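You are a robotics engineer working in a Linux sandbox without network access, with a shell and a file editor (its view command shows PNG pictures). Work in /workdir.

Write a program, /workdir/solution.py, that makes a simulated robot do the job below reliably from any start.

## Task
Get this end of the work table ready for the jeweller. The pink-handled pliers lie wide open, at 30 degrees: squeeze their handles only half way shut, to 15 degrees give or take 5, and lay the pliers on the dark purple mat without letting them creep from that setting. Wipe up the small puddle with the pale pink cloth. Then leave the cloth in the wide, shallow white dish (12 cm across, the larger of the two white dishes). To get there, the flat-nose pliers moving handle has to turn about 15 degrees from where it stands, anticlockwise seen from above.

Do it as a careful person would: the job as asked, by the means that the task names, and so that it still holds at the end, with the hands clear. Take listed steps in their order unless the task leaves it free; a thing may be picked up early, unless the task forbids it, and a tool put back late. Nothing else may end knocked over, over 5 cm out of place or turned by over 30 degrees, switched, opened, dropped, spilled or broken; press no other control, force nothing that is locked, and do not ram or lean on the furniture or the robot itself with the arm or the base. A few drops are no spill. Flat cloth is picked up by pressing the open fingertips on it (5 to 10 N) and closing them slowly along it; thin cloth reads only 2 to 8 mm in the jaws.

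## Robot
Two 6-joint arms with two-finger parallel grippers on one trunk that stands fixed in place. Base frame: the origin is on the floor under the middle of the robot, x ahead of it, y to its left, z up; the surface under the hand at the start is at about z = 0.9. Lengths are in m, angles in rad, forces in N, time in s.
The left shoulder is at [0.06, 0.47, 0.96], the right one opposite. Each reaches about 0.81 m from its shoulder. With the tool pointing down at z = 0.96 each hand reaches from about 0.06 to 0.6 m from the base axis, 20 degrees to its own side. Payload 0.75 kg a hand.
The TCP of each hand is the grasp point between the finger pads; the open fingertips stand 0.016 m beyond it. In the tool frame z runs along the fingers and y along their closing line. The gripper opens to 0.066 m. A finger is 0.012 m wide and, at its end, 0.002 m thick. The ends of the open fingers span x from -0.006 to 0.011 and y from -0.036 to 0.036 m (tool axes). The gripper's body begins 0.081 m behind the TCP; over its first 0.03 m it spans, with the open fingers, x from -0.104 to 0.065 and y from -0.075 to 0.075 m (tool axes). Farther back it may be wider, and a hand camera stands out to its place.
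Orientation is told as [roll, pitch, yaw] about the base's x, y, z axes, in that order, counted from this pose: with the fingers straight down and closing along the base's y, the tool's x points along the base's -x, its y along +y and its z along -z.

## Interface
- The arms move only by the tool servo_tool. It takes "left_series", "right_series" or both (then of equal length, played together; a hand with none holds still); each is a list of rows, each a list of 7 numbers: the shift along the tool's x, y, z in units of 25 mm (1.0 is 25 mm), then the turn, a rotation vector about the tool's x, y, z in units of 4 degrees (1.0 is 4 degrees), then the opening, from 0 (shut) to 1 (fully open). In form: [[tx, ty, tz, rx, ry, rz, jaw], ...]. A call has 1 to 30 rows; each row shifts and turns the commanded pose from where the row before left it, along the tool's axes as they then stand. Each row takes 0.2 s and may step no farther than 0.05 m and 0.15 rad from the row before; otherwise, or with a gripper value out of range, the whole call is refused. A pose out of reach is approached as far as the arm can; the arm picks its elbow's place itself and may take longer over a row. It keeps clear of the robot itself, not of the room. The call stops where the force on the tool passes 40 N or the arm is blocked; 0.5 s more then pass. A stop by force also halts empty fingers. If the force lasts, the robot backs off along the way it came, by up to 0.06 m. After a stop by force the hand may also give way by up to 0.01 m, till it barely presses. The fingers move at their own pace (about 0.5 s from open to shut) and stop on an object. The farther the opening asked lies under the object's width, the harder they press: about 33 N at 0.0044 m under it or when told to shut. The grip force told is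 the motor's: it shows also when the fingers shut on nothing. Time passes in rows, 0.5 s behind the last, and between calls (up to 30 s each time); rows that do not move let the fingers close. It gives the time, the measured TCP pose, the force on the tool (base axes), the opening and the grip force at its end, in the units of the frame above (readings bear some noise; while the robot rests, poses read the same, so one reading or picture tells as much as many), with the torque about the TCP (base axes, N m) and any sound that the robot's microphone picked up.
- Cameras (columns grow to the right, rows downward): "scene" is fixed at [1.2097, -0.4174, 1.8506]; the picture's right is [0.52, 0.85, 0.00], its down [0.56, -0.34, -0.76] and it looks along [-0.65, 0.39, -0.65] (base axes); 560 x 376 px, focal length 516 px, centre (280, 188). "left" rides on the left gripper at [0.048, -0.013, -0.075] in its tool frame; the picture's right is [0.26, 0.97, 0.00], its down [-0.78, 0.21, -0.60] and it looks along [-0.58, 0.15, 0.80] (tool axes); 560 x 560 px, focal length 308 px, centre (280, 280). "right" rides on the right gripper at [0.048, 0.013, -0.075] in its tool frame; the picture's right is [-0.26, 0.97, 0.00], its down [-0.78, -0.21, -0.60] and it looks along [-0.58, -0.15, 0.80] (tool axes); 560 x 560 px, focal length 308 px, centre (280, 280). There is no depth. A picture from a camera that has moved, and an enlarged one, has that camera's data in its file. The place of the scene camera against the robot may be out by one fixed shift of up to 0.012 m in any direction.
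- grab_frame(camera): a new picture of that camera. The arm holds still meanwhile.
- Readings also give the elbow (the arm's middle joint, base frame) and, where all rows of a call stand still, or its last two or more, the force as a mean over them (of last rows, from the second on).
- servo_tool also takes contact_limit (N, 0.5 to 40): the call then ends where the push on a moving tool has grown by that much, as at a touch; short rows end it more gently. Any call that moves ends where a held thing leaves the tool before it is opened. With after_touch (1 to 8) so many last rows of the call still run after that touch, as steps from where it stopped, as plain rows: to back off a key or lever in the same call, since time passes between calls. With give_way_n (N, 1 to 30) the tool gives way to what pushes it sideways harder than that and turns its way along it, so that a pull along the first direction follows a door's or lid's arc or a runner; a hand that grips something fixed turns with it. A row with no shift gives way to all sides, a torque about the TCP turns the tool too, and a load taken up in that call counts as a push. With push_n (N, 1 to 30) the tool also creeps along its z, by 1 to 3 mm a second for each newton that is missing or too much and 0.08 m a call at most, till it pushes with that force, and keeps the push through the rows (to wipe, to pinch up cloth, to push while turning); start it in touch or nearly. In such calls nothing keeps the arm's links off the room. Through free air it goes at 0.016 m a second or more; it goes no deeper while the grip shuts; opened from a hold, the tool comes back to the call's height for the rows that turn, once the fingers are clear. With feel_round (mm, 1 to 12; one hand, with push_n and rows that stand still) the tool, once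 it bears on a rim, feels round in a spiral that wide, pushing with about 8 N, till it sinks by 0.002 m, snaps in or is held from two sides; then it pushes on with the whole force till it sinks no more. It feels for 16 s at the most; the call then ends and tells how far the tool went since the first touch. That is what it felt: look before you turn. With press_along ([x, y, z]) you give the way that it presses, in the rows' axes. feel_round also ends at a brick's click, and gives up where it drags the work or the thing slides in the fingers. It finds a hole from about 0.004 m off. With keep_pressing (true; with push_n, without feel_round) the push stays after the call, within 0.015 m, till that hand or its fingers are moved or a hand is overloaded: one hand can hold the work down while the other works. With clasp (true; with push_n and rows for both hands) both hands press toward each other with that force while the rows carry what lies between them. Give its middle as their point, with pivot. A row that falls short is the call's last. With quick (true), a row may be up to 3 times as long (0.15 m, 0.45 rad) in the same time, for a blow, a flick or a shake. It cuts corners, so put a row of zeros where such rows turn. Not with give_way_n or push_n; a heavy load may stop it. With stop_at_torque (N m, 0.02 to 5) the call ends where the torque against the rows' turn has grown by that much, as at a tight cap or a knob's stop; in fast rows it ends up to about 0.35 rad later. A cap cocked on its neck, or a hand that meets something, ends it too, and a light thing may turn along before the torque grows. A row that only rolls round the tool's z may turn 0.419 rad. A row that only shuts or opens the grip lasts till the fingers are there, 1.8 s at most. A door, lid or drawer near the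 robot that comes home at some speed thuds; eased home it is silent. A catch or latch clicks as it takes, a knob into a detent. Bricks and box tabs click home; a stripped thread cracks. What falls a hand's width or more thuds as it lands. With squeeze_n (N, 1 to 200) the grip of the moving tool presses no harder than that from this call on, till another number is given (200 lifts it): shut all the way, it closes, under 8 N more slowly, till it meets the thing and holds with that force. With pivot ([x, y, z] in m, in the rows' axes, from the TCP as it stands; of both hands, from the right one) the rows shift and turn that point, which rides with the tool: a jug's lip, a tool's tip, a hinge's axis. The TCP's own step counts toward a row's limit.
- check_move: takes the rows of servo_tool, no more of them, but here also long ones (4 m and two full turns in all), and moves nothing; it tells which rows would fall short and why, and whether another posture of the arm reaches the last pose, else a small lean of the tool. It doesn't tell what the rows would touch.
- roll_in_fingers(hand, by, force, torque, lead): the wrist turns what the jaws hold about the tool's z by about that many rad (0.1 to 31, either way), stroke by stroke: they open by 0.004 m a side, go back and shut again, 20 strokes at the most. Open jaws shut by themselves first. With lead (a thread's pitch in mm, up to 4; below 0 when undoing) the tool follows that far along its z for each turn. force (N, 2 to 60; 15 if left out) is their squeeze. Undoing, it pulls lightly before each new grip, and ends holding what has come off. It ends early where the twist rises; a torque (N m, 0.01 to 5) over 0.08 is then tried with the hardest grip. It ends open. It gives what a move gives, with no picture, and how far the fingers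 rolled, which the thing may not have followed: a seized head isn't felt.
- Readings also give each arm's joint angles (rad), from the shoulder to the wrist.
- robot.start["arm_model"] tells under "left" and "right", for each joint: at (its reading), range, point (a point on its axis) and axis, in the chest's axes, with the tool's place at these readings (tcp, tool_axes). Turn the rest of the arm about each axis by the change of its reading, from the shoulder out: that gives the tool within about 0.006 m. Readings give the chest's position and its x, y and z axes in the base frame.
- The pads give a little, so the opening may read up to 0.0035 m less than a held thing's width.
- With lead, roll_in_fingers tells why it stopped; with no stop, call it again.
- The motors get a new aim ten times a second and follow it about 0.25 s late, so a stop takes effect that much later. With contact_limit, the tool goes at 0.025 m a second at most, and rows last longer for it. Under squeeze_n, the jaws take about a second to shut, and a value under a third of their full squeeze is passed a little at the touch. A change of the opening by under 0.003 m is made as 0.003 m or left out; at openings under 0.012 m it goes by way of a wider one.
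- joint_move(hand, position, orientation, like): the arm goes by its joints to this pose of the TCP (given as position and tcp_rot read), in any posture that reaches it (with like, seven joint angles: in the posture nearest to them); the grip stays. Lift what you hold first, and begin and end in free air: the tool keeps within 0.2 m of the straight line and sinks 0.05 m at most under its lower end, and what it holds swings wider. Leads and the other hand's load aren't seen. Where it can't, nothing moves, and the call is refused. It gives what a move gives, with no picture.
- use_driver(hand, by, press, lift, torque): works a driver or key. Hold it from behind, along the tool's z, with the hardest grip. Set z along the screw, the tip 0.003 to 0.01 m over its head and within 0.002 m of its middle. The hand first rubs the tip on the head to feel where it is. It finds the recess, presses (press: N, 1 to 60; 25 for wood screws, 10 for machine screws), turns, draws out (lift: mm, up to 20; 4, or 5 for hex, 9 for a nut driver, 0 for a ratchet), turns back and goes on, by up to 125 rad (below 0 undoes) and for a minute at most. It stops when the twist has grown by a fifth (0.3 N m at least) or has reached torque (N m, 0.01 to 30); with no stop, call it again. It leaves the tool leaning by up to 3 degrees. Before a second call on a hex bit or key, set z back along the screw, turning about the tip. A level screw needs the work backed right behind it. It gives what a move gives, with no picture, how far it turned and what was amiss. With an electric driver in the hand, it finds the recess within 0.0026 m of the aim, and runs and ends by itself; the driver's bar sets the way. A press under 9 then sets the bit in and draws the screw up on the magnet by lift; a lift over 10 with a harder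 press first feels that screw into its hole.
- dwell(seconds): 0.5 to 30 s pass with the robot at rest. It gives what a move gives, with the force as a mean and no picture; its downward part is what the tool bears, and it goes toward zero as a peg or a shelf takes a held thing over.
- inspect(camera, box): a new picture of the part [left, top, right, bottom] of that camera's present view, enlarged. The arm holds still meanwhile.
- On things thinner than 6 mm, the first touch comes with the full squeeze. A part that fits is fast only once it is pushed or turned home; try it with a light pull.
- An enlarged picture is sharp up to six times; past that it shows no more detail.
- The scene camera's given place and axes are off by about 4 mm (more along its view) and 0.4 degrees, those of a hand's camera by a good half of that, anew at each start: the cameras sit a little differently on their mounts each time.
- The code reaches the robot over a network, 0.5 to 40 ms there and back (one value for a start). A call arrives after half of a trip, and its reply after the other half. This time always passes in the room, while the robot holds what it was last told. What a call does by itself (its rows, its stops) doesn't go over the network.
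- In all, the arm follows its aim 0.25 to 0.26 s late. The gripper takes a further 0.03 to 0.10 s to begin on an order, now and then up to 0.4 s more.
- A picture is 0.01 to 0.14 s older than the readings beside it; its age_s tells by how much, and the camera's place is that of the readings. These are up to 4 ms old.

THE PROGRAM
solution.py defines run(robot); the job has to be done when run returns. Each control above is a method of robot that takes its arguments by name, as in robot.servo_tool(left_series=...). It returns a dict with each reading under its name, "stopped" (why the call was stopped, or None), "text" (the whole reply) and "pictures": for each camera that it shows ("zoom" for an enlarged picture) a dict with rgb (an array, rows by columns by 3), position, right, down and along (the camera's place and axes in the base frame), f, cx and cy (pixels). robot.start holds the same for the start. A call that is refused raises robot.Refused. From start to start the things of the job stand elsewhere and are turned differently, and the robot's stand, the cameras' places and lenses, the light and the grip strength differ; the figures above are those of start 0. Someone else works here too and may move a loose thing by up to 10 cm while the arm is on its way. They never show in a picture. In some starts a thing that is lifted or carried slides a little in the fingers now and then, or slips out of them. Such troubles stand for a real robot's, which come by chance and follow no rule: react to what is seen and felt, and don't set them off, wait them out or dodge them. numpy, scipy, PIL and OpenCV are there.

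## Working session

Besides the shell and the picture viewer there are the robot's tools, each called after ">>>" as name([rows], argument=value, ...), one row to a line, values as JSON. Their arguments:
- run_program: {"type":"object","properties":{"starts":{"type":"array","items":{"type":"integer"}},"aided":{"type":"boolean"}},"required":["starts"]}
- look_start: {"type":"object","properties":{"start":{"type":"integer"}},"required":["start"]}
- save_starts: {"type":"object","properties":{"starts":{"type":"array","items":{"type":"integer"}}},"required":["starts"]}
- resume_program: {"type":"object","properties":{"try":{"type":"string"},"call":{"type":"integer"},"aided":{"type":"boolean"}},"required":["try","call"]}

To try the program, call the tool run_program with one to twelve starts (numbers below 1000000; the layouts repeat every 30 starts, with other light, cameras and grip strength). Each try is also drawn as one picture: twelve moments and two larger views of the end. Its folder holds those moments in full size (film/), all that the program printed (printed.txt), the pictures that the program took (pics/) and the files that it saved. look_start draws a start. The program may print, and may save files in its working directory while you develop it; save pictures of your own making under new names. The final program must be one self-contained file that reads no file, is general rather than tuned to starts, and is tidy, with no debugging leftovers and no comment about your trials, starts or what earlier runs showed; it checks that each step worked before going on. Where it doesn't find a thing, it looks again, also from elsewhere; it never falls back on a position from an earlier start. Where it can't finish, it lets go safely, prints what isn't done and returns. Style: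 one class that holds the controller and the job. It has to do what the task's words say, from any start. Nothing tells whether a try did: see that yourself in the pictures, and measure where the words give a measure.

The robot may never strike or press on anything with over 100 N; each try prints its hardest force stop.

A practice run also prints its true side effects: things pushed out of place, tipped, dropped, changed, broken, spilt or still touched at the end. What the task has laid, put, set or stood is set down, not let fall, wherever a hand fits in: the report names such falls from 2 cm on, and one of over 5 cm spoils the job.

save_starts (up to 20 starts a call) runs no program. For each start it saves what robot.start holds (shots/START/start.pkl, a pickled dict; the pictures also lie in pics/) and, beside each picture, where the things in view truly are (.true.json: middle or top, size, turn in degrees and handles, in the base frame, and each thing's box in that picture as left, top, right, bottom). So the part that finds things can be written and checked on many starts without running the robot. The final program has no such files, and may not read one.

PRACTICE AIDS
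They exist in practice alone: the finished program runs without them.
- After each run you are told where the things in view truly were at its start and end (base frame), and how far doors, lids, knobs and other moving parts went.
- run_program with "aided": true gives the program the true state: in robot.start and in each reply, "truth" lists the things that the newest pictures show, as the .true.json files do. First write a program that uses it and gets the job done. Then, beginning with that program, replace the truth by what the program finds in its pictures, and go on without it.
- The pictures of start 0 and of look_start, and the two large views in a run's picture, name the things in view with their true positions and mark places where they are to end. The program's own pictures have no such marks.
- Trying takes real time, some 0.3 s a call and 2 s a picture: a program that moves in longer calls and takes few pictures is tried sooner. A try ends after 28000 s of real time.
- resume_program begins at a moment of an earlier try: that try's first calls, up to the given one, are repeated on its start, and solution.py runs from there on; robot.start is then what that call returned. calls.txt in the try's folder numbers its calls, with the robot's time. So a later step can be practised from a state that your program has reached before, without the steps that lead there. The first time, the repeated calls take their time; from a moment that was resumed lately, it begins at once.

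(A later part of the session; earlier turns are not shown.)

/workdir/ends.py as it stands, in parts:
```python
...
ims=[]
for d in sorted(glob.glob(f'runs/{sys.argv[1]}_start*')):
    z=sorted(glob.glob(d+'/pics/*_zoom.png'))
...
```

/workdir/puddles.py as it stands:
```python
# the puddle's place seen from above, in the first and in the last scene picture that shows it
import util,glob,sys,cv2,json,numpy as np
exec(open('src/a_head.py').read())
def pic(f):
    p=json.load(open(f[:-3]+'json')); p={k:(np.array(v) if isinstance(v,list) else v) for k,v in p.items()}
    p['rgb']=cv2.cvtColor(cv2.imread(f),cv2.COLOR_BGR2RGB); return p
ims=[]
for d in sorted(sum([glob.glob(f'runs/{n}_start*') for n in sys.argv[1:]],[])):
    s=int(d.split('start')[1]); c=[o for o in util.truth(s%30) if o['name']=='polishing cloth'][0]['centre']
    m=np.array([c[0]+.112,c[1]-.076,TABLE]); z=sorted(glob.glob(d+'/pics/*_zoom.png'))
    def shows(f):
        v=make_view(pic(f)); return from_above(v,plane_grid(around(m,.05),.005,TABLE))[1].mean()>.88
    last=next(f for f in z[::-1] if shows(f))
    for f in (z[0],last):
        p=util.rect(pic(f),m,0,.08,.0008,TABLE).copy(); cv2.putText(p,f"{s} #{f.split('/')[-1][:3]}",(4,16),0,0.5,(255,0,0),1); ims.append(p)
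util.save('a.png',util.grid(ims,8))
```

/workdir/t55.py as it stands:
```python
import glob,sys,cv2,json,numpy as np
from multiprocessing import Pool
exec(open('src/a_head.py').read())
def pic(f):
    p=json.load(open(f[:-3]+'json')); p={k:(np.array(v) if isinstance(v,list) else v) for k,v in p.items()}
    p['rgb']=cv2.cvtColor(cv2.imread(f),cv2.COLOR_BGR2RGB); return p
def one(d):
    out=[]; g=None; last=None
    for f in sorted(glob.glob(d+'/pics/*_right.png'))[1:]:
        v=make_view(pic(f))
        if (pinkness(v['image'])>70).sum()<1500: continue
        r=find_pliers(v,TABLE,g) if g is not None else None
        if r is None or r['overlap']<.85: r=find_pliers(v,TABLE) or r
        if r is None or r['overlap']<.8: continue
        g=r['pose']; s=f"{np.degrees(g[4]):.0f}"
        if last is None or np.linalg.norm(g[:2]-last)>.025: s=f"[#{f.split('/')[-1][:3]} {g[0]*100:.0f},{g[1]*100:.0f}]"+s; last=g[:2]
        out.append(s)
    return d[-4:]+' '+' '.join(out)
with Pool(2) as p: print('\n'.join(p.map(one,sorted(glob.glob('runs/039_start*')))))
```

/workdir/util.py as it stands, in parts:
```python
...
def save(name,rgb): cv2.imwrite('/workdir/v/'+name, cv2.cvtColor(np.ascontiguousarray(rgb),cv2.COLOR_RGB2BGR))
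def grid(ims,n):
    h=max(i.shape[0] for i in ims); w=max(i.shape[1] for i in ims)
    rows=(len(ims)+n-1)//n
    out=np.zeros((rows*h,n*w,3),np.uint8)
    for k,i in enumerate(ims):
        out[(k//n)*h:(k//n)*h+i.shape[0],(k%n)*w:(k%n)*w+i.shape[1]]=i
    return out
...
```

>>> run_program(starts=[1040,1041,1042,1043,1044,1045,1046,1047,1048,1049])

```text
start 1040: the program ran to its end; ended at 312 s after 198 calls; force stops 0; side effects: none; picture: runs/044_start1040/film.png
truly, at the start (base frame, m): flat-nose pliers moving handle middle [0.532, -0.159, 0.905], turned to 30.0 degrees (shut 0.0, open 30.0); flat-nose pliers middle [0.491, -0.164, 0.905], turned -90.0 degrees; bead mat top [0.339, -0.229, 0.904], turned -5.0 degrees; polishing cloth middle [0.388, 0.007, 0.901], its own corners [[0.461, 0.085, 0.902], [0.314, 0.079, 0.902], [0.316, -0.068, 0.901], [0.463, -0.061, 0.901]], 100% lying open; drip dish top [0.596, 0.129, 0.904], turned 97.0 degrees; bead mat middle [0.339, -0.229, 0.902], turned -5.0 degrees; plain ring middle [0.42, 0.13, 0.903], turned -180.0 degrees; plain ring middle [0.47, 0.13, 0.903], turned -180.0 degrees; ring reducing press ram middle [0.47, 0.31, 1.037], slid to -0.0 (shut 0.0, open 0.046); ring reducing press lever middle [0.5, 0.284, 1.203], turned to -0.0 degrees (shut 0.0, open 65.0); drip dish middle [0.596, 0.129, 0.911], turned 97.0 degrees; glass bead middle [0.571, 0.323, 0.909], turned 161.0 degrees; glass bead middle [0.57, 0.339, 0.909], turned -178.0 degrees; glass bead middle [0.589, 0.322, 0.909], turned 176.0 degrees
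truly, at the end (base frame, m): flat-nose pliers moving handle middle [0.324, -0.209, 0.909], turned to 13.5 degrees (shut 0.0, open 30.0); flat-nose pliers middle [0.337, -0.241, 0.909], turned 1.0 degrees; bead mat top [0.339, -0.229, 0.904], turned -5.0 degrees; polishing cloth middle [0.603, 0.126, 0.921], its own corners [[0.633, 0.182, 0.926], [0.575, 0.13, 0.905], [0.595, 0.093, 0.906], [0.612, 0.112, 0.907]], 26% lying open; drip dish top [0.596, 0.129, 0.904], turned 97.0 degrees; ring reducing press ram middle [0.47, 0.31, 1.037], slid to -0.0 (shut 0.0, open 0.046); ring reducing press lever middle [0.5, 0.284, 1.203], turned to -0.0 degrees (shut 0.0, open 65.0); bead mat middle [0.339, -0.229, 0.902], turned -5.0 degrees; glass bead middle [0.57, 0.396, 0.909], turned -177.0 degrees; glass bead middle [0.57, 0.381, 0.909], turned -161.0 degrees; glass bead middle [0.571, 0.364, 0.909], turned 157.0 degrees; glass bead middle [0.57, 0.339, 0.909], turned -178.0 degrees; glass bead middle [0.571, 0.323, 0.909], turned 161.0 degrees; bead sorting tray middle [0.605, 0.38, 0.91], turned 180.0 degrees; glass bead middle [0.59, 0.338, 0.909], turned 156.0 degrees; glass bead middle [0.589, 0.322, 0.909], turned 176.0 degrees
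truly, parts that move: flat-nose pliers moving handle turns from 0 (shut) to 30 (open) degrees: 30 at the start, 12.7 to 30 on the way, 13.5 at the end; ring reducing press ram slides from 0 (shut) to 46 (open) mm: -0 at the start, -0 to -0 on the way, -0 at the end; ring reducing press lever turns from 0 (shut) to 65 (open) degrees: -0 at the start, -0 to -0 on the way, -0 at the end
Done: the pliers lie half shut on the mat, the table is dry and the cloth is in the dish.

start 1041: the program ran to its end; ended at 281 s after 178 calls; force stops 0; side effects: none; picture: runs/044_start1041/film.png
truly, at the start (base frame, m): flat-nose pliers moving handle middle [0.523, -0.065, 0.905], turned to 30.0 degrees (shut 0.0, open 30.0); flat-nose pliers middle [0.484, -0.051, 0.905], turned -117.0 degrees; bead mat top [0.313, -0.134, 0.904], turned -21.0 degrees; polishing cloth middle [0.388, 0.106, 0.901], its own corners [[0.461, 0.185, 0.902], [0.314, 0.179, 0.902], [0.316, 0.032, 0.901], [0.463, 0.039, 0.901]], 100% lying open; drip dish top [0.591, 0.224, 0.904], turned 27.0 degrees; plain ring middle [0.42, 0.23, 0.903], turned 180.0 degrees; bead mat middle [0.313, -0.134, 0.902], turned -21.0 degrees; plain ring middle [0.47, 0.23, 0.903], turned 180.0 degrees; ring reducing press ram middle [0.47, 0.41, 1.037], slid to -0.0 (shut 0.0, open 0.046); drip dish middle [0.591, 0.224, 0.911], turned 27.0 degrees; ring reducing press lever middle [0.5, 0.384, 1.203], turned to -0.0 degrees (shut 0.0, open 65.0)
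truly, at the end (base frame, m): flat-nose pliers moving handle middle [0.322, -0.157, 0.909], turned to 12.9 degrees (shut 0.0, open 30.0); flat-nose pliers middle [0.318, -0.123, 0.909], turned 164.0 degrees; bead mat top [0.313, -0.135, 0.904], turned -21.0 degrees; polishing cloth middle [0.602, 0.224, 0.918], its own corners [[0.599, 0.259, 0.905], [0.547, 0.199, 0.91], [0.614, 0.2, 0.909], [0.643, 0.228, 0.912]], 29% lying open; drip dish top [0.591, 0.224, 0.904], turned 27.0 degrees; ring reducing press ram middle [0.47, 0.41, 1.037], slid to -0.0 (shut 0.0, open 0.046); ring reducing press lever middle [0.5, 0.384, 1.203], turned to -0.0 degrees (shut 0.0, open 65.0); plain ring middle [0.42, 0.23, 0.903], turned 180.0 degrees; bead sorting tray middle [0.605, 0.48, 0.91], turned 180.0 degrees; plain ring middle [0.47, 0.23, 0.903], turned 180.0 degrees; glass bead middle [0.621, 0.439, 0.909], turned -180.0 degrees; glass bead middle [0.622, 0.422, 0.909], turned 171.0 degrees; glass bead middle [0.639, 0.439, 0.909], turned -175.0 degrees; bead mat middle [0.313, -0.135, 0.902], turned -21.0 degrees
truly, parts that move: flat-nose pliers moving handle turns from 0 (shut) to 30 (open) degrees: 30 at the start, 12.6 to 30 on the way, 12.9 at the end; ring reducing press ram slides from 0 (shut) to 46 (open) mm: -0 at the start, -0 to -0 on the way, -0 at the end; ring reducing press lever turns from 0 (shut) to 65 (open) degrees: -0 at the start, -0 to -0 on the way, -0 at the end; composing table clasps drawer slides from 0 (shut) to 668 (open) mm: 0 at the start, 0 to 0 on the way, 0 at the end
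Done: the pliers lie half shut on the mat, the table is dry and the cloth is in the dish.

start 1042: the program ran to its end; ended at 241 s after 153 calls; force stops 0; side effects: none; picture: runs/044_start1042/film.png
truly, at the start (base frame, m): flat-nose pliers moving handle middle [0.508, -0.044, 0.905], turned to 30.0 degrees (shut 0.0, open 30.0); flat-nose pliers middle [0.472, -0.064, 0.905], turned -68.0 degrees; bead mat top [0.337, -0.174, 0.904], turned -9.0 degrees; polishing cloth middle [0.388, 0.107, 0.901], its own corners [[0.461, 0.185, 0.902], [0.314, 0.179, 0.902], [0.316, 0.032, 0.901], [0.463, 0.039, 0.901]], 100% lying open; drip dish top [0.6, 0.26, 0.904], turned -59.0 degrees; plain ring middle [0.42, 0.23, 0.903], turned -180.0 degrees; plain ring middle [0.47, 0.23, 0.903], turned -180.0 degrees; ring reducing press lever middle [0.5, 0.384, 1.203], turned to -0.0 degrees (shut 0.0, open 65.0); ring reducing press ram middle [0.47, 0.41, 1.037], slid to -0.0 (shut 0.0, open 0.046); drip dish middle [0.6, 0.26, 0.911], turned -59.0 degrees; bead mat middle [0.337, -0.174, 0.902], turned -9.0 degrees; glass bead middle [0.571, 0.423, 0.909], turned 161.0 degrees; glass bead middle [0.57, 0.439, 0.909], turned -178.0 degrees; glass bead middle [0.589, 0.422, 0.909], turned 176.0 degrees; glass bead middle [0.59, 0.438, 0.909], turned 156.0 degrees
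truly, at the end (base frame, m): flat-nose pliers moving handle middle [0.323, -0.153, 0.909], turned to 15.4 degrees (shut 0.0, open 30.0); flat-nose pliers middle [0.336, -0.185, 0.909], turned 2.0 degrees; bead mat top [0.337, -0.174, 0.904], turned -9.0 degrees; polishing cloth middle [0.613, 0.261, 0.923], its own corners [[0.6, 0.267, 0.911], [0.554, 0.265, 0.905], [0.611, 0.261, 0.905], [0.642, 0.29, 0.914]], 25% lying open; ring reducing press ram middle [0.47, 0.41, 1.037], slid to -0.0 (shut 0.0, open 0.046); ring reducing press lever middle [0.5, 0.384, 1.203], turned to -0.0 degrees (shut 0.0, open 65.0); glass bead middle [0.57, 0.496, 0.909], turned -177.0 degrees; glass bead middle [0.57, 0.521, 0.909], turned -161.0 degrees; glass bead middle [0.57, 0.481, 0.909], turned -161.0 degrees; glass bead middle [0.571, 0.539, 0.909], turned 175.0 degrees; glass bead middle [0.57, 0.555, 0.909], turned -175.0 degrees; glass bead middle [0.571, 0.464, 0.909], turned 157.0 degrees; glass bead middle [0.57, 0.439, 0.909], turned -178.0 degrees; glass bead middle [0.571, 0.423, 0.909], turned 161.0 degrees; glass bead middle [0.589, 0.522, 0.909], turned -163.0 degrees; glass bead middle [0.59, 0.498, 0.909], turned -159.0 degrees
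truly, parts that move: flat-nose pliers moving handle turns from 0 (shut) to 30 (open) degrees: 30 at the start, 15.4 to 30 on the way, 15.4 at the end; ring reducing press lever turns from 0 (shut) to 65 (open) degrees: -0 at the start, -0 to -0 on the way, -0 at the end; ring reducing press ram slides from 0 (shut) to 46 (open) mm: -0 at the start, -0 to -0 on the way, -0 at the end
Done: the pliers lie half shut on the mat, the table is dry and the cloth is in the dish.

start 1043: the program ran to its end; ended at 276 s after 179 calls; force stops 0; side effects: none; picture: runs/044_start1043/film.png
truly, at the start (base frame, m): flat-nose pliers moving handle middle [0.532, -0.159, 0.905], turned to 30.0 degrees (shut 0.0, open 30.0); flat-nose pliers middle [0.49, -0.164, 0.905], turned -90.0 degrees; bead mat top [0.308, -0.257, 0.904], turned -54.0 degrees; polishing cloth middle [0.388, 0.006, 0.901], its own corners [[0.461, 0.085, 0.902], [0.314, 0.079, 0.902], [0.316, -0.068, 0.901], [0.463, -0.061, 0.901]], 100% lying open; drip dish top [0.611, 0.158, 0.904], turned 167.0 degrees; bead mat middle [0.308, -0.257, 0.902], turned -54.0 degrees; plain ring middle [0.42, 0.13, 0.903], turned 180.0 degrees; plain ring middle [0.47, 0.13, 0.903], turned 180.0 degrees; ring reducing press ram middle [0.47, 0.31, 1.037], slid to -0.0 (shut 0.0, open 0.046); ring reducing press lever middle [0.5, 0.284, 1.203], turned to -0.0 degrees (shut 0.0, open 65.0); drip dish middle [0.611, 0.158, 0.911], turned 167.0 degrees; glass bead middle [0.571, 0.323, 0.909], turned 161.0 degrees; glass bead middle [0.57, 0.339, 0.909], turned -178.0 degrees; glass bead middle [0.589, 0.321, 0.909], turned 176.0 degrees
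truly, at the end (base frame, m): flat-nose pliers moving handle middle [0.312, -0.234, 0.909], turned to 16.8 degrees (shut 0.0, open 30.0); flat-nose pliers middle [0.296, -0.265, 0.909], turned -46.0 degrees; bead mat top [0.308, -0.257, 0.904], turned -54.0 degrees; polishing cloth middle [0.615, 0.151, 0.92], its own corners [[0.633, 0.172, 0.905], [0.574, 0.154, 0.914], [0.567, 0.146, 0.909], [0.651, 0.148, 0.91]], 28% lying open; drip dish top [0.611, 0.158, 0.904], turned 167.0 degrees; ring reducing press ram middle [0.47, 0.31, 1.037], slid to -0.0 (shut 0.0, open 0.046); bead mat middle [0.308, -0.257, 0.902], turned -54.0 degrees; ring reducing press lever middle [0.5, 0.284, 1.203], turned to -0.0 degrees (shut 0.0, open 65.0); glass bead middle [0.57, 0.455, 0.909], turned -175.0 degrees; glass bead middle [0.571, 0.438, 0.909], turned 175.0 degrees; glass bead middle [0.57, 0.421, 0.909], turned -161.0 degrees; glass bead middle [0.57, 0.396, 0.909], turned -177.0 degrees; glass bead middle [0.571, 0.38, 0.909], turned -161.0 degrees; glass bead middle [0.59, 0.437, 0.909], turned 166.0 degrees; glass bead middle [0.589, 0.421, 0.909], turned -163.0 degrees; glass bead middle [0.571, 0.363, 0.909], turned 157.0 degrees
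truly, parts that move: flat-nose pliers moving handle turns from 0 (shut) to 30 (open) degrees: 30 at the start, 15.7 to 30 on the way, 16.8 at the end; ring reducing press ram slides from 0 (shut) to 46 (open) mm: -0 at the start, -0 to -0 on the way, -0 at the end; ring reducing press lever turns from 0 (shut) to 65 (open) degrees: -0 at the start, -0 to -0 on the way, -0 at the end; composing table clasps drawer slides from 0 (shut) to 668 (open) mm: 0 at the start, 0 to 0 on the way, 0 at the end
Done: the pliers lie half shut on the mat, the table is dry and the cloth is in the dish.

start 1044: the program ran to its end; ended at 345 s after 229 calls; force stops 0; side effects: none; picture: runs/044_start1044/film.png
truly, at the start (base frame, m): flat-nose pliers moving handle middle [0.532, -0.209, 0.905], turned to 30.0 degrees (shut 0.0, open 30.0); flat-nose pliers middle [0.491, -0.214, 0.905], turned -90.0 degrees; bead mat top [0.366, -0.343, 0.904], turned -145.0 degrees; polishing cloth middle [0.388, -0.043, 0.901], its own corners [[0.461, 0.035, 0.902], [0.314, 0.029, 0.902], [0.316, -0.118, 0.901], [0.463, -0.111, 0.901]], 100% lying open; drip dish top [0.598, 0.082, 0.904], turned 174.0 degrees; bead mat middle [0.366, -0.343, 0.902], turned -145.0 degrees; plain ring middle [0.42, 0.08, 0.903], turned -180.0 degrees; plain ring middle [0.47, 0.08, 0.903], turned -180.0 degrees; ring reducing press ram middle [0.47, 0.26, 1.037], slid to -0.0 (shut 0.0, open 0.046); ring reducing press lever middle [0.5, 0.234, 1.203], turned to -0.0 degrees (shut 0.0, open 65.0); drip dish middle [0.598, 0.082, 0.911], turned 174.0 degrees; glass bead middle [0.589, 0.272, 0.909], turned 176.0 degrees
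truly, at the end (base frame, m): flat-nose pliers moving handle middle [0.341, -0.336, 0.909], turned to 15.2 degrees (shut 0.0, open 30.0); flat-nose pliers middle [0.372, -0.352, 0.909], turned 42.0 degrees; bead mat top [0.366, -0.342, 0.904], turned -145.0 degrees; polishing cloth middle [0.602, 0.089, 0.924], its own corners [[0.588, 0.106, 0.905], [0.574, 0.091, 0.921], [0.594, 0.046, 0.909], [0.583, 0.09, 0.914]], 26% lying open; bead mat middle [0.366, -0.342, 0.902], turned -145.0 degrees; ring reducing press ram middle [0.47, 0.26, 1.037], slid to -0.0 (shut 0.0, open 0.046); ring reducing press lever middle [0.5, 0.234, 1.203], turned to -0.0 degrees (shut 0.0, open 65.0); bead sorting tray middle [0.605, 0.33, 0.91], turned 180.0 degrees
truly, parts that move: flat-nose pliers moving handle turns from 0 (shut) to 30 (open) degrees: 30 at the start, 11.3 to 30 on the way, 15.2 at the end; ring reducing press ram slides from 0 (shut) to 46 (open) mm: -0 at the start, -0 to -0 on the way, -0 at the end; ring reducing press lever turns from 0 (shut) to 65 (open) degrees: -0 at the start, -0 to -0 on the way, -0 at the end
Done: the pliers lie half shut on the mat, the table is dry and the cloth is in the dish.

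start 1045: the program ran to its end; ended at 354 s after 232 calls; force stops 0; side effects: none; picture: runs/044_start1045/film.png
truly, at the start (base frame, m): flat-nose pliers moving handle middle [0.518, -0.155, 0.905], turned to 30.0 degrees (shut 0.0, open 30.0); flat-nose pliers middle [0.489, -0.126, 0.905], turned -141.0 degrees; bead mat top [0.327, -0.201, 0.904], turned -88.0 degrees; polishing cloth middle [0.388, 0.057, 0.901], its own corners [[0.461, 0.135, 0.902], [0.314, 0.129, 0.902], [0.316, -0.018, 0.901], [0.463, -0.011, 0.901]], 100% lying open; drip dish top [0.609, 0.213, 0.904], turned 134.0 degrees; bead mat middle [0.327, -0.201, 0.902], turned -88.0 degrees; plain ring middle [0.42, 0.18, 0.903], turned -180.0 degrees; plain ring middle [0.47, 0.18, 0.903], turned -180.0 degrees; ring reducing press ram middle [0.47, 0.36, 1.037], slid to -0.0 (shut 0.0, open 0.046); ring reducing press lever middle [0.5, 0.334, 1.203], turned to -0.0 degrees (shut 0.0, open 65.0); drip dish middle [0.609, 0.213, 0.911], turned 134.0 degrees
truly, at the end (base frame, m): flat-nose pliers moving handle middle [0.312, -0.216, 0.909], turned to 14.2 degrees (shut 0.0, open 30.0); flat-nose pliers middle [0.342, -0.198, 0.909], turned 99.0 degrees; bead mat top [0.335, -0.199, 0.904], turned -89.0 degrees; polishing cloth middle [0.616, 0.21, 0.921], its own corners [[0.603, 0.217, 0.906], [0.583, 0.168, 0.912], [0.64, 0.192, 0.905], [0.648, 0.209, 0.909]], 23% lying open; drip dish top [0.609, 0.213, 0.904], turned 134.0 degrees; ring reducing press ram middle [0.47, 0.36, 1.037], slid to -0.0 (shut 0.0, open 0.046); ring reducing press lever middle [0.5, 0.334, 1.203], turned to -0.0 degrees (shut 0.0, open 65.0); bead mat middle [0.335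, -0.199, 0.902], turned -89.0 degrees; bead sorting tray middle [0.605, 0.43, 0.91], turned 180.0 degrees; plain ring middle [0.42, 0.18, 0.903], turned -180.0 degrees; plain ring middle [0.47, 0.18, 0.903], turned -180.0 degrees
truly, parts that move: flat-nose pliers moving handle turns from 0 (shut) to 30 (open) degrees: 30 at the start, 10 to 30 on the way, 14.2 at the end; ring reducing press ram slides from 0 (shut) to 46 (open) mm: -0 at the start, -0 to -0 on the way, -0 at the end; ring reducing press lever turns from 0 (shut) to 65 (open) degrees: -0 at the start, -0 to -0 on the way, -0 at the end
Done: the pliers lie half shut on the mat, the table is dry and the cloth is in the dish.

start 1046: the program ran to its end; ended at 260 s after 161 calls; force stops 0; side effects: none; picture: runs/044_start1046/film.png
truly, at the start (base frame, m): flat-nose pliers moving handle middle [0.522, -0.112, 0.905], turned to 30.0 degrees (shut 0.0, open 30.0); flat-nose pliers middle [0.481, -0.111, 0.905], turned -99.0 degrees; bead mat top [0.365, -0.201, 0.904], turned 62.0 degrees; polishing cloth middle [0.388, 0.057, 0.901], its own corners [[0.461, 0.135, 0.902], [0.314, 0.129, 0.902], [0.316, -0.018, 0.901], [0.463, -0.011, 0.901]], 100% lying open; drip dish top [0.595, 0.183, 0.904], turned -51.0 degrees; bead mat middle [0.365, -0.201, 0.902], turned 62.0 degrees; plain ring middle [0.42, 0.18, 0.903], turned -180.0 degrees; plain ring middle [0.47, 0.18, 0.903], turned -180.0 degrees; ring reducing press ram middle [0.47, 0.36, 1.037], slid to -0.0 (shut 0.0, open 0.046); ring reducing press lever middle [0.5, 0.334, 1.203], turned to -0.0 degrees (shut 0.0, open 65.0); drip dish middle [0.595, 0.183, 0.911], turned -51.0 degrees; glass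 bead middle [0.589, 0.372, 0.909], turned 176.0 degrees
truly, at the end (base frame, m): flat-nose pliers moving handle middle [0.387, -0.195, 0.909], turned to 17.2 degrees (shut 0.0, open 30.0); flat-nose pliers middle [0.352, -0.194, 0.909], turned -109.0 degrees; bead mat top [0.365, -0.201, 0.904], turned 62.0 degrees; polishing cloth middle [0.595, 0.176, 0.921], its own corners [[0.592, 0.189, 0.905], [0.538, 0.137, 0.915], [0.608, 0.164, 0.905], [0.63, 0.158, 0.911]], 29% lying open; drip dish top [0.595, 0.183, 0.904], turned -51.0 degrees; ring reducing press ram middle [0.47, 0.36, 1.037], slid to -0.0 (shut 0.0, open 0.046); ring reducing press lever middle [0.5, 0.334, 1.203], turned to -0.0 degrees (shut 0.0, open 65.0); bead mat middle [0.365, -0.201, 0.902], turned 62.0 degrees; bead sorting tray middle [0.605, 0.43, 0.91], turned 180.0 degrees; glass bead middle [0.589, 0.372, 0.909], turned 176.0 degrees; plain ring middle [0.42, 0.18, 0.903], turned -180.0 degrees; glass bead middle [0.621, 0.389, 0.909], turned -180.0 degrees; glass bead middle [0.621, 0.372, 0.909], turned 171.0 degrees; glass bead middle [0.639, 0.389, 0.909], turned -175.0 degrees; plain ring middle [0.47, 0.18, 0.903], turned -180.0 degrees; glass bead middle [0.64, 0.371, 0.909], turned 174.0 degrees
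truly, parts that move: flat-nose pliers moving handle turns from 0 (shut) to 30 (open) degrees: 30 at the start, 14.2 to 30 on the way, 17.2 at the end; ring reducing press ram slides from 0 (shut) to 46 (open) mm: -0 at the start, -0 to -0 on the way, -0 at the end; ring reducing press lever turns from 0 (shut) to 65 (open) degrees: -0 at the start, -0 to -0 on the way, -0 at the end; composing table clasps drawer slides from 0 (shut) to 668 (open) mm: 0 at the start, 0 to 0 on the way, 0 at the end
Done: the pliers lie half shut on the mat, the table is dry and the cloth is in the dish.

start 1047: the program ran to its end; ended at 290 s after 170 calls; force stops 0; side effects: none; picture: runs/044_start1047/film.png
truly, at the start (base frame, m): flat-nose pliers moving handle middle [0.54, -0.166, 0.905], turned to 30.0 degrees (shut 0.0, open 30.0); flat-nose pliers middle [0.504, -0.145, 0.905], turned -128.0 degrees; bead mat top [0.344, -0.248, 0.904], turned 92.0 degrees; polishing cloth middle [0.388, 0.006, 0.901], its own corners [[0.461, 0.085, 0.902], [0.314, 0.079, 0.902], [0.316, -0.068, 0.901], [0.463, -0.061, 0.901]], 100% lying open; drip dish top [0.584, 0.147, 0.904], turned -163.0 degrees; bead mat middle [0.344, -0.248, 0.902], turned 92.0 degrees; plain ring middle [0.42, 0.13, 0.903], turned 180.0 degrees; plain ring middle [0.47, 0.13, 0.903], turned 180.0 degrees; ring reducing press ram middle [0.47, 0.31, 1.037], slid to -0.0 (shut 0.0, open 0.046); ring reducing press lever middle [0.5, 0.284, 1.203], turned to -0.0 degrees (shut 0.0, open 65.0); drip dish middle [0.584, 0.147, 0.911], turned -163.0 degrees; glass bead middle [0.571, 0.323, 0.909], turned 161.0 degrees; glass bead middle [0.57, 0.339, 0.909], turned -178.0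 degrees; glass bead middle [0.589, 0.321, 0.909], turned 176.0 degrees; glass bead middle [0.59, 0.338, 0.909], turned 156.0 degrees
truly, at the end (base frame, m): flat-nose pliers moving handle middle [0.355, -0.232, 0.909], turned to 17.1 degrees (shut 0.0, open 30.0); flat-nose pliers middle [0.323, -0.249, 0.909], turned -80.0 degrees; bead mat top [0.339, -0.25, 0.904], turned 92.0 degrees; polishing cloth middle [0.587, 0.145, 0.916], its own corners [[0.585, 0.189, 0.905], [0.575, 0.135, 0.911], [0.57, 0.147, 0.905], [0.61, 0.155, 0.914]], 23% lying open; drip dish top [0.584, 0.147, 0.904], turned -163.0 degrees; ring reducing press ram middle [0.47, 0.31, 1.037], slid to -0.0 (shut 0.0, open 0.046); bead mat middle [0.339, -0.25, 0.902], turned 92.0 degrees; ring reducing press lever middle [0.5, 0.284, 1.203], turned to -0.0 degrees (shut 0.0, open 65.0); glass bead middle [0.571, 0.438, 0.909], turned 175.0 degrees; glass bead middle [0.571, 0.38, 0.909], turned -161.0 degrees; glass bead middle [0.59, 0.397, 0.909], turned -159.0 degrees; glass bead middle [0.589, 0.38, 0.909], turned 174.0 degrees; glass bead middle [0.57, 0.339, 0.909], turned -178.0 degrees; glass bead middle [0.621, 0.455, 0.909], turned -177.0 degrees; glass bead middle [0.571, 0.323, 0.909], turned 161.0 degrees; glass bead middle [0.62, 0.438, 0.909], turned 163.0 degrees
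truly, parts that move: flat-nose pliers moving handle turns from 0 (shut) to 30 (open) degrees: 30 at the start, 15.6 to 30 on the way, 17.1 at the end; ring reducing press ram slides from 0 (shut) to 46 (open) mm: -0 at the start, -0 to -0 on the way, -0 at the end; ring reducing press lever turns from 0 (shut) to 65 (open) degrees: -0 at the start, -0 to -0 on the way, -0 at the end; composing table clasps drawer slides from 0 (shut) to 668 (open) mm: 0 at the start, 0 to 0 on the way, 0 at the end
Done: the pliers lie half shut on the mat, the table is dry and the cloth is in the dish.

start 1048: the program ran to its end; ended at 302 s after 194 calls; force stops 0; side effects: none; picture: runs/044_start1048/film.png
truly, at the start (base frame, m): flat-nose pliers moving handle middle [0.509, -0.145, 0.905], turned to 30.0 degrees (shut 0.0, open 30.0); flat-nose pliers middle [0.47, -0.16, 0.905], turned -76.0 degrees; bead mat top [0.319, -0.212, 0.904], turned 42.0 degrees; polishing cloth middle [0.388, 0.006, 0.901], its own corners [[0.461, 0.085, 0.902], [0.314, 0.079, 0.902], [0.316, -0.068, 0.901], [0.463, -0.061, 0.901]], 100% lying open; drip dish top [0.611, 0.171, 0.904], turned -35.0 degrees; bead mat middle [0.319, -0.212, 0.902], turned 42.0 degrees; plain ring middle [0.42, 0.13, 0.903], turned 180.0 degrees; plain ring middle [0.47, 0.13, 0.903], turned 180.0 degrees; ring reducing press ram middle [0.47, 0.31, 1.037], slid to -0.0 (shut 0.0, open 0.046); ring reducing press lever middle [0.5, 0.284, 1.203], turned to -0.0 degrees (shut 0.0, open 65.0); drip dish middle [0.611, 0.171, 0.911], turned -35.0 degrees; glass bead middle [0.571, 0.323, 0.909], turned 161.0 degrees; glass bead middle [0.57, 0.339, 0.909], turned -178.0 degrees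; glass bead middle [0.589, 0.321, 0.909], turned 176.0 degrees; glass bead middle [0.59, 0.338, 0.909], turned 156.0 degrees; glass bead middle [0.571, 0.363, 0.909], turned 157.0 degrees
truly, at the end (base frame, m): flat-nose pliers moving handle middle [0.342, -0.214, 0.909], turned to 17.2 degrees (shut 0.0, open 30.0); flat-nose pliers middle [0.309, -0.2, 0.909], turned -132.0 degrees; bead mat top [0.318, -0.212, 0.904], turned 42.0 degrees; polishing cloth middle [0.622, 0.168, 0.922], its own corners [[0.645, 0.201, 0.912], [0.607, 0.161, 0.916], [0.584, 0.137, 0.905], [0.628, 0.171, 0.912]], 26% lying open; drip dish top [0.611, 0.171, 0.904], turned -35.0 degrees; ring reducing press ram middle [0.47, 0.31, 1.037], slid to -0.0 (shut 0.0, open 0.046); ring reducing press lever middle [0.5, 0.284, 1.203], turned to -0.0 degrees (shut 0.0, open 65.0); glass bead middle [0.57, 0.455, 0.909], turned -175.0 degrees; glass bead middle [0.571, 0.438, 0.909], turned 175.0 degrees; glass bead middle [0.57, 0.421, 0.909], turned -161.0 degrees; bead mat middle [0.318, -0.212, 0.902], turned 42.0 degrees; glass bead middle [0.57, 0.396, 0.909], turned -177.0 degrees; glass bead middle [0.589, 0.454, 0.909], turned 163.0 degrees; glass bead middle [0.571, 0.38, 0.909], turned -161.0 degrees; glass bead middle [0.59, 0.437, 0.909], turned 166.0 degrees; glass bead middle [0.589, 0.421, 0.909], turned -163.0 degrees
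truly, parts that move: flat-nose pliers moving handle turns from 0 (shut) to 30 (open) degrees: 30 at the start, 15.3 to 30 on the way, 17.2 at the end; ring reducing press ram slides from 0 (shut) to 46 (open) mm: -0 at the start, -0 to -0 on the way, -0 at the end; ring reducing press lever turns from 0 (shut) to 65 (open) degrees: -0 at the start, -0 to -0 on the way, -0 at the end
Done: the pliers lie half shut on the mat, the table is dry and the cloth is in the dish.

start 1049: the program ran to its end; ended at 267 s after 173 calls; force stops 0; side effects: none; picture: runs/044_start1049/film.png
truly, at the start (base frame, m): flat-nose pliers moving handle middle [0.532, -0.209, 0.905], turned to 30.0 degrees (shut 0.0, open 30.0); flat-nose pliers middle [0.49, -0.214, 0.905], turned -90.0 degrees; bead mat top [0.396, -0.29, 0.904], turned -78.0 degrees; polishing cloth middle [0.388, -0.044, 0.901], its own corners [[0.461, 0.035, 0.902], [0.314, 0.029, 0.902], [0.316, -0.118, 0.901], [0.463, -0.111, 0.901]], 100% lying open; drip dish top [0.562, 0.082, 0.904], turned 105.0 degrees; bead mat middle [0.396, -0.29, 0.902], turned -78.0 degrees; plain ring middle [0.42, 0.08, 0.903], turned 180.0 degrees; plain ring middle [0.47, 0.08, 0.903], turned 180.0 degrees; ring reducing press ram middle [0.47, 0.26, 1.037], slid to -0.0 (shut 0.0, open 0.046); drip dish middle [0.562, 0.082, 0.911], turned 105.0 degrees; ring reducing press lever middle [0.5, 0.234, 1.203], turned to -0.0 degrees (shut 0.0, open 65.0); glass bead middle [0.571, 0.273, 0.909], turned 161.0 degrees; glass bead middle [0.57, 0.289, 0.909], turned -178.0 degrees; glass bead middle [0.589, 0.271, 0.909], turned 176.0 degrees; glass bead middle [0.59, 0.288, 0.909], turned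 156.0 degrees; glass bead middle [0.571, 0.313, 0.909], turned 157.0 degrees
truly, at the end (base frame, m): flat-nose pliers moving handle middle [0.406, -0.27, 0.909], turned to 15.5 degrees (shut 0.0, open 30.0); flat-nose pliers middle [0.379, -0.293, 0.909], turned -69.0 degrees; bead mat top [0.392, -0.291, 0.904], turned -78.0 degrees; polishing cloth middle [0.572, 0.083, 0.918], its own corners [[0.585, 0.079, 0.906], [0.534, 0.076, 0.907], [0.634, 0.078, 0.921], [0.551, 0.084, 0.91]], 27% lying open; drip dish top [0.562, 0.082, 0.904], turned 105.0 degrees; bead mat middle [0.392, -0.291, 0.902], turned -78.0 degrees; ring reducing press ram middle [0.47, 0.26, 1.037], slid to -0.0 (shut 0.0, open 0.046); glass bead middle [0.57, 0.405, 0.909], turned -175.0 degrees; glass bead middle [0.571, 0.388, 0.909], turned 175.0 degrees; ring reducing press lever middle [0.5, 0.234, 1.203], turned to -0.0 degrees (shut 0.0, open 65.0); glass bead middle [0.57, 0.371, 0.909], turned -161.0 degrees; glass bead middle [0.589, 0.404, 0.909], turned 163.0 degrees; glass bead middle [0.57, 0.346, 0.909], turned -177.0 degrees; glass bead middle [0.59, 0.387, 0.909], turned 166.0 degrees; glass bead middle [0.589, 0.371, 0.909], turned -163.0 degrees; glass bead middle [0.571, 0.33, 0.909], turned -161.0 degrees
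truly, parts that move: flat-nose pliers moving handle turns from 0 (shut) to 30 (open) degrees: 30 at the start, 15.2 to 30 on the way, 15.5 at the end; ring reducing press ram slides from 0 (shut) to 46 (open) mm: -0 at the start, -0 to -0 on the way, -0 at the end; ring reducing press lever turns from 0 (shut) to 65 (open) degrees: -0 at the start, -0 to -0 on the way, -0 at the end
Done: the pliers lie half shut on the mat, the table is dry and the cloth is in the dish.
```

```bash
cd /workdir && python3 puddles.py 044 && cp v/a.png v/pud44.png && cat > t59.py <<'E'
import cv2,util,glob,sys
ims=[]
for d in sorted(glob.glob(f'runs/{sys.argv[1]}_start*')):
    f=sorted(glob.glob(d+'/film/*.png'))[-1]
    p=cv2.cvtColor(cv2.imread(f),cv2.COLOR_BGR2RGB); h,w=p.shape[:2]; p=p[int(.22*h):,int(.15*w):]
    p=p.copy(); cv2.putText(p,d[-4:],(4,18),0,.6,(255,0,0),2); ims.append(p)
util.save('b.png',util.grid(ims,3))
E
python3 t59.py 044; sed -i "s/runs\/039_start\*/runs\/'+sys.argv[1]+'_start*/" t55.py; timeout 540 python3 t55.py 044
```

```text
1040 [#015 50,-19]29 [#018 51,-25]33 31 31 31 31 31 31 31 31 30 30 27 26 24 20 19 17 15 15 15 16 16 14 14 14 14 [#163 36,-24]14 14
1041 [#015 48,-7]30 30 30 30 29 28 27 26 26 24 24 21 20 18 17 16 14 14 14 15 15 13 13 13 13 [#160 29,-12]12 12
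1042 [#015 49,-8]30 29 30 30 30 30 30 30 29 28 24 23 21 20 16 16 15 15 15 15 [#130 37,-18]14 14
1043 [#015 50,-19]30 30 30 30 30 30 30 30 30 30 28 25 24 20 19 16 16 15 15 15 [#120 31,-28]17 17 17 16 16
1044 [#015 50,-24]29 [#018 54,-30]29 30 29 29 29 29 29 29 29 29 27 26 22 22 18 13 12 13 13 14 11 11 10 11 10 10 10 10 11 14 15 15 15 16 [#196 39,-34]16 16
1045 [#015 48,-15]30 30 30 30 30 30 30 31 30 30 28 26 23 21 19 10 10 10 10 10 10 10 10 13 16 16 16 16 16 [#163 32,-18]19 19 19 19 19 19 19 19 19 19 19 18 18 17 16 16 14 14 14
1046 [#015 49,-13]30 30 30 30 30 30 30 30 29 28 26 24 20 15 14 14 14 15 14 14 14 14 [#139 35,-22]17 17
1047 [#015 50,-18]29 29 29 29 30 30 30 30 29 28 27 27 26 24 23 21 19 15 15 15 15 15 15 [#128 34,-28]16 16
1048 [#015 49,-18]29 29 29 29 29 29 29 29 29 28 27 24 23 20 18 16 15 15 14 14 15 [#154 30,-23]17 17
1049 [#015 51,-24]29 29 29 29 29 29 29 29 29 28 25 19 19 19 18 16 15 14 14 13 13 [#120 41,-32]13 13 16 15
```

View /workdir/v/pud44.png

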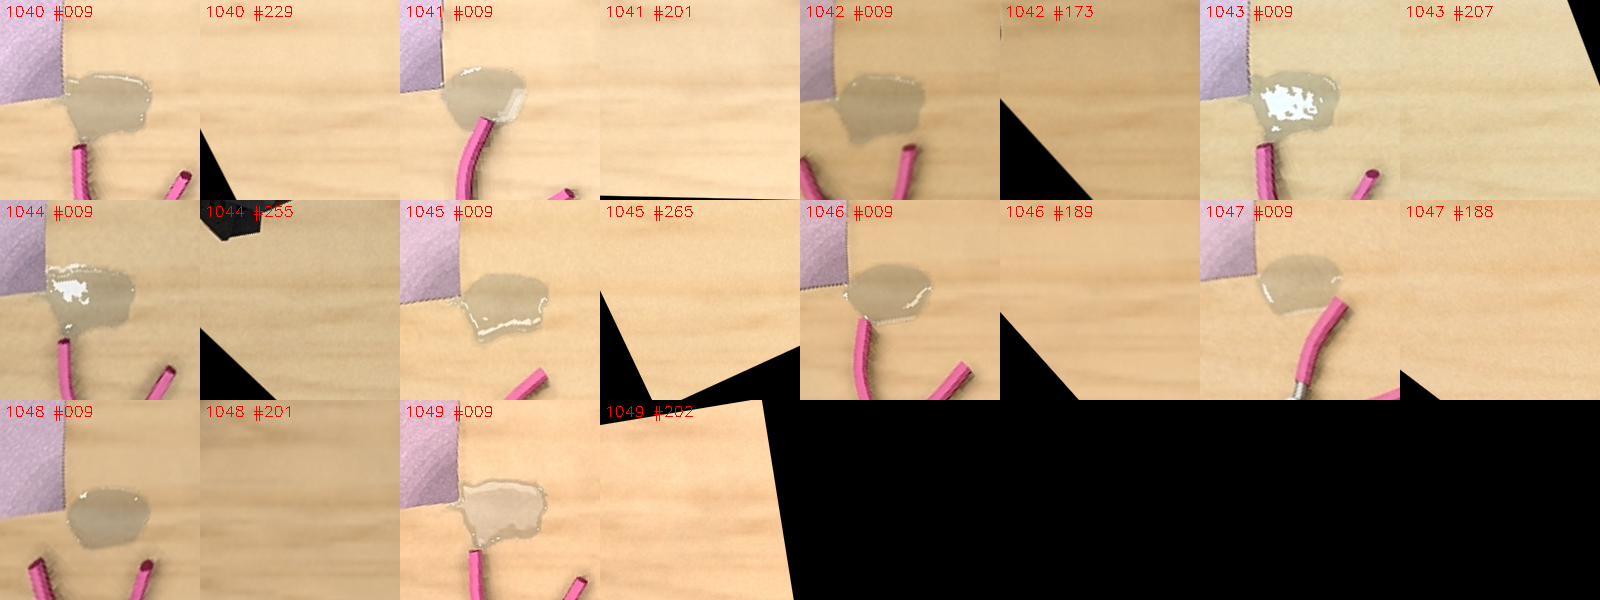

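View /workdir/v/b.png

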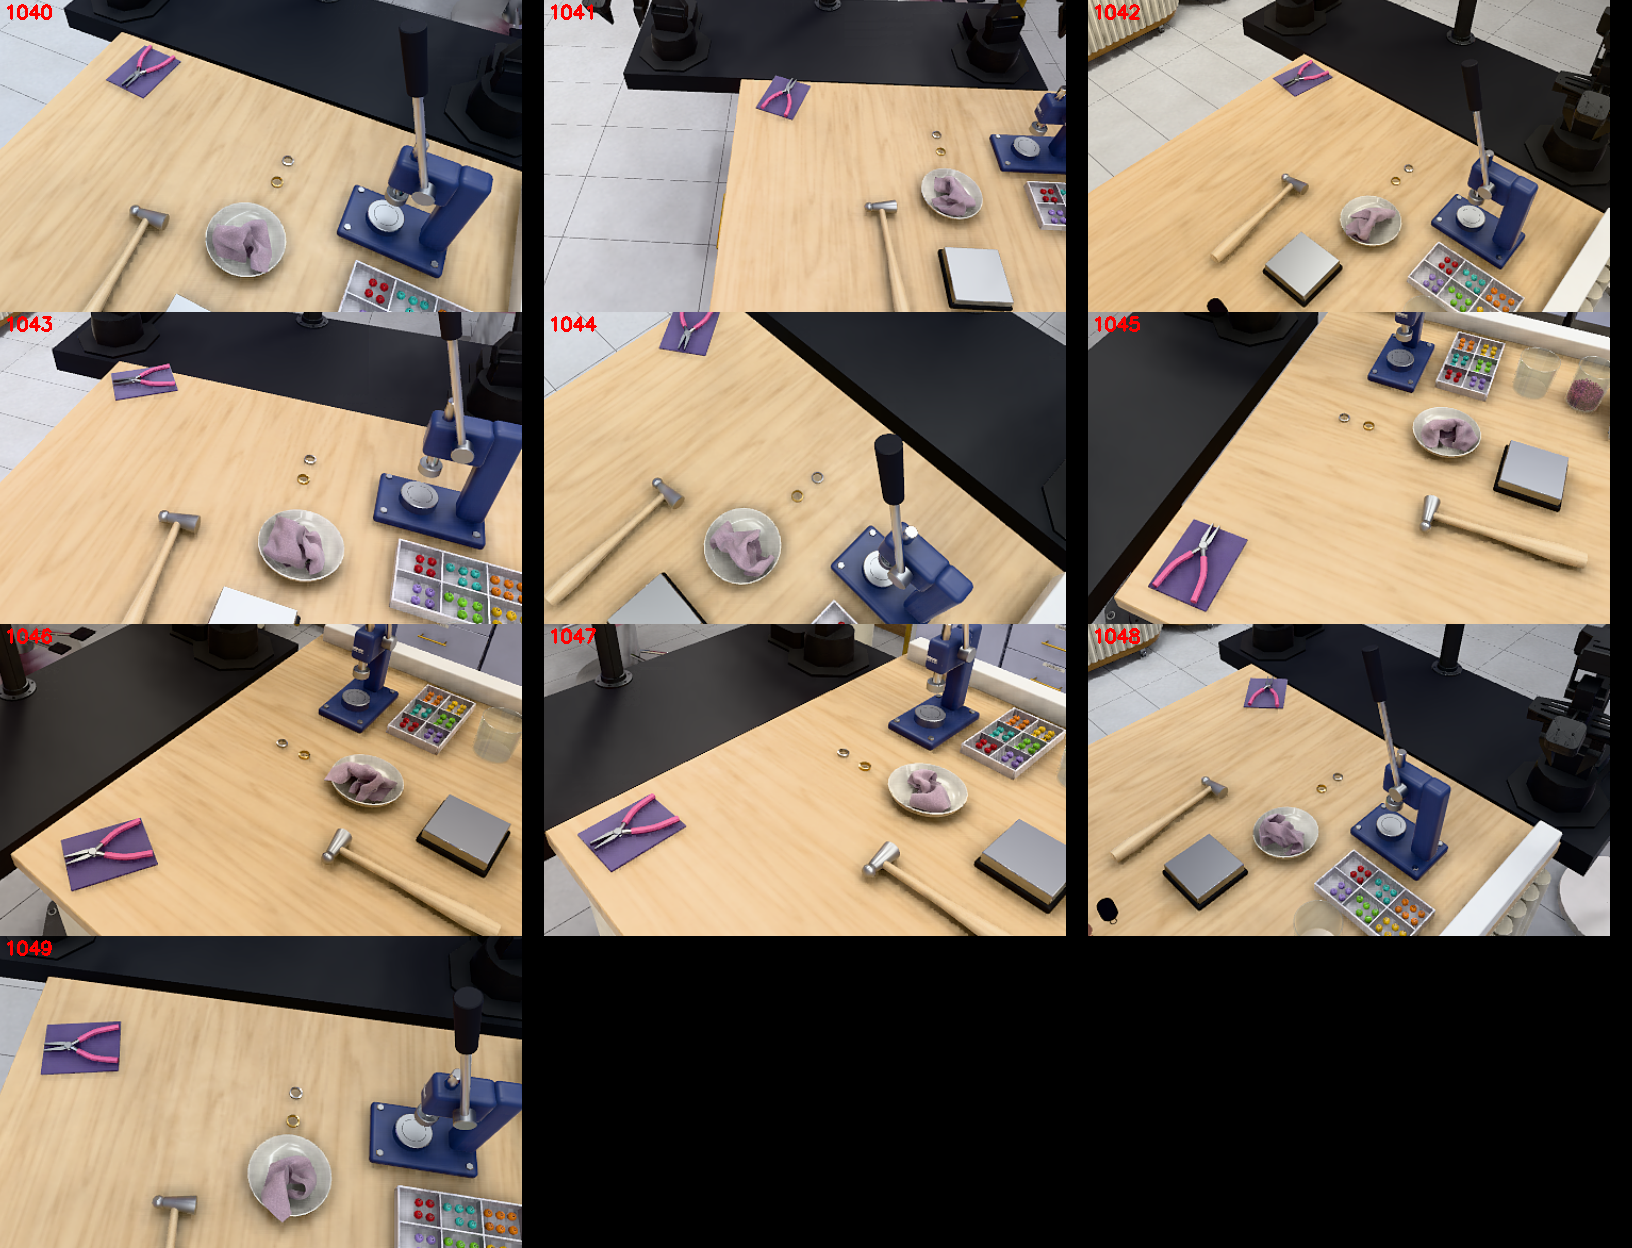

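```bash
cd /workdir && cmp solution.py runs/044_start1040/solution.py && echo "same file as run 044" && ls -d runs/*/ | sed 's/_start.*//' | uniq -c | tail -3
```

```text
same file as run 044
      1 runs/042
     10 runs/043
     10 runs/044
```

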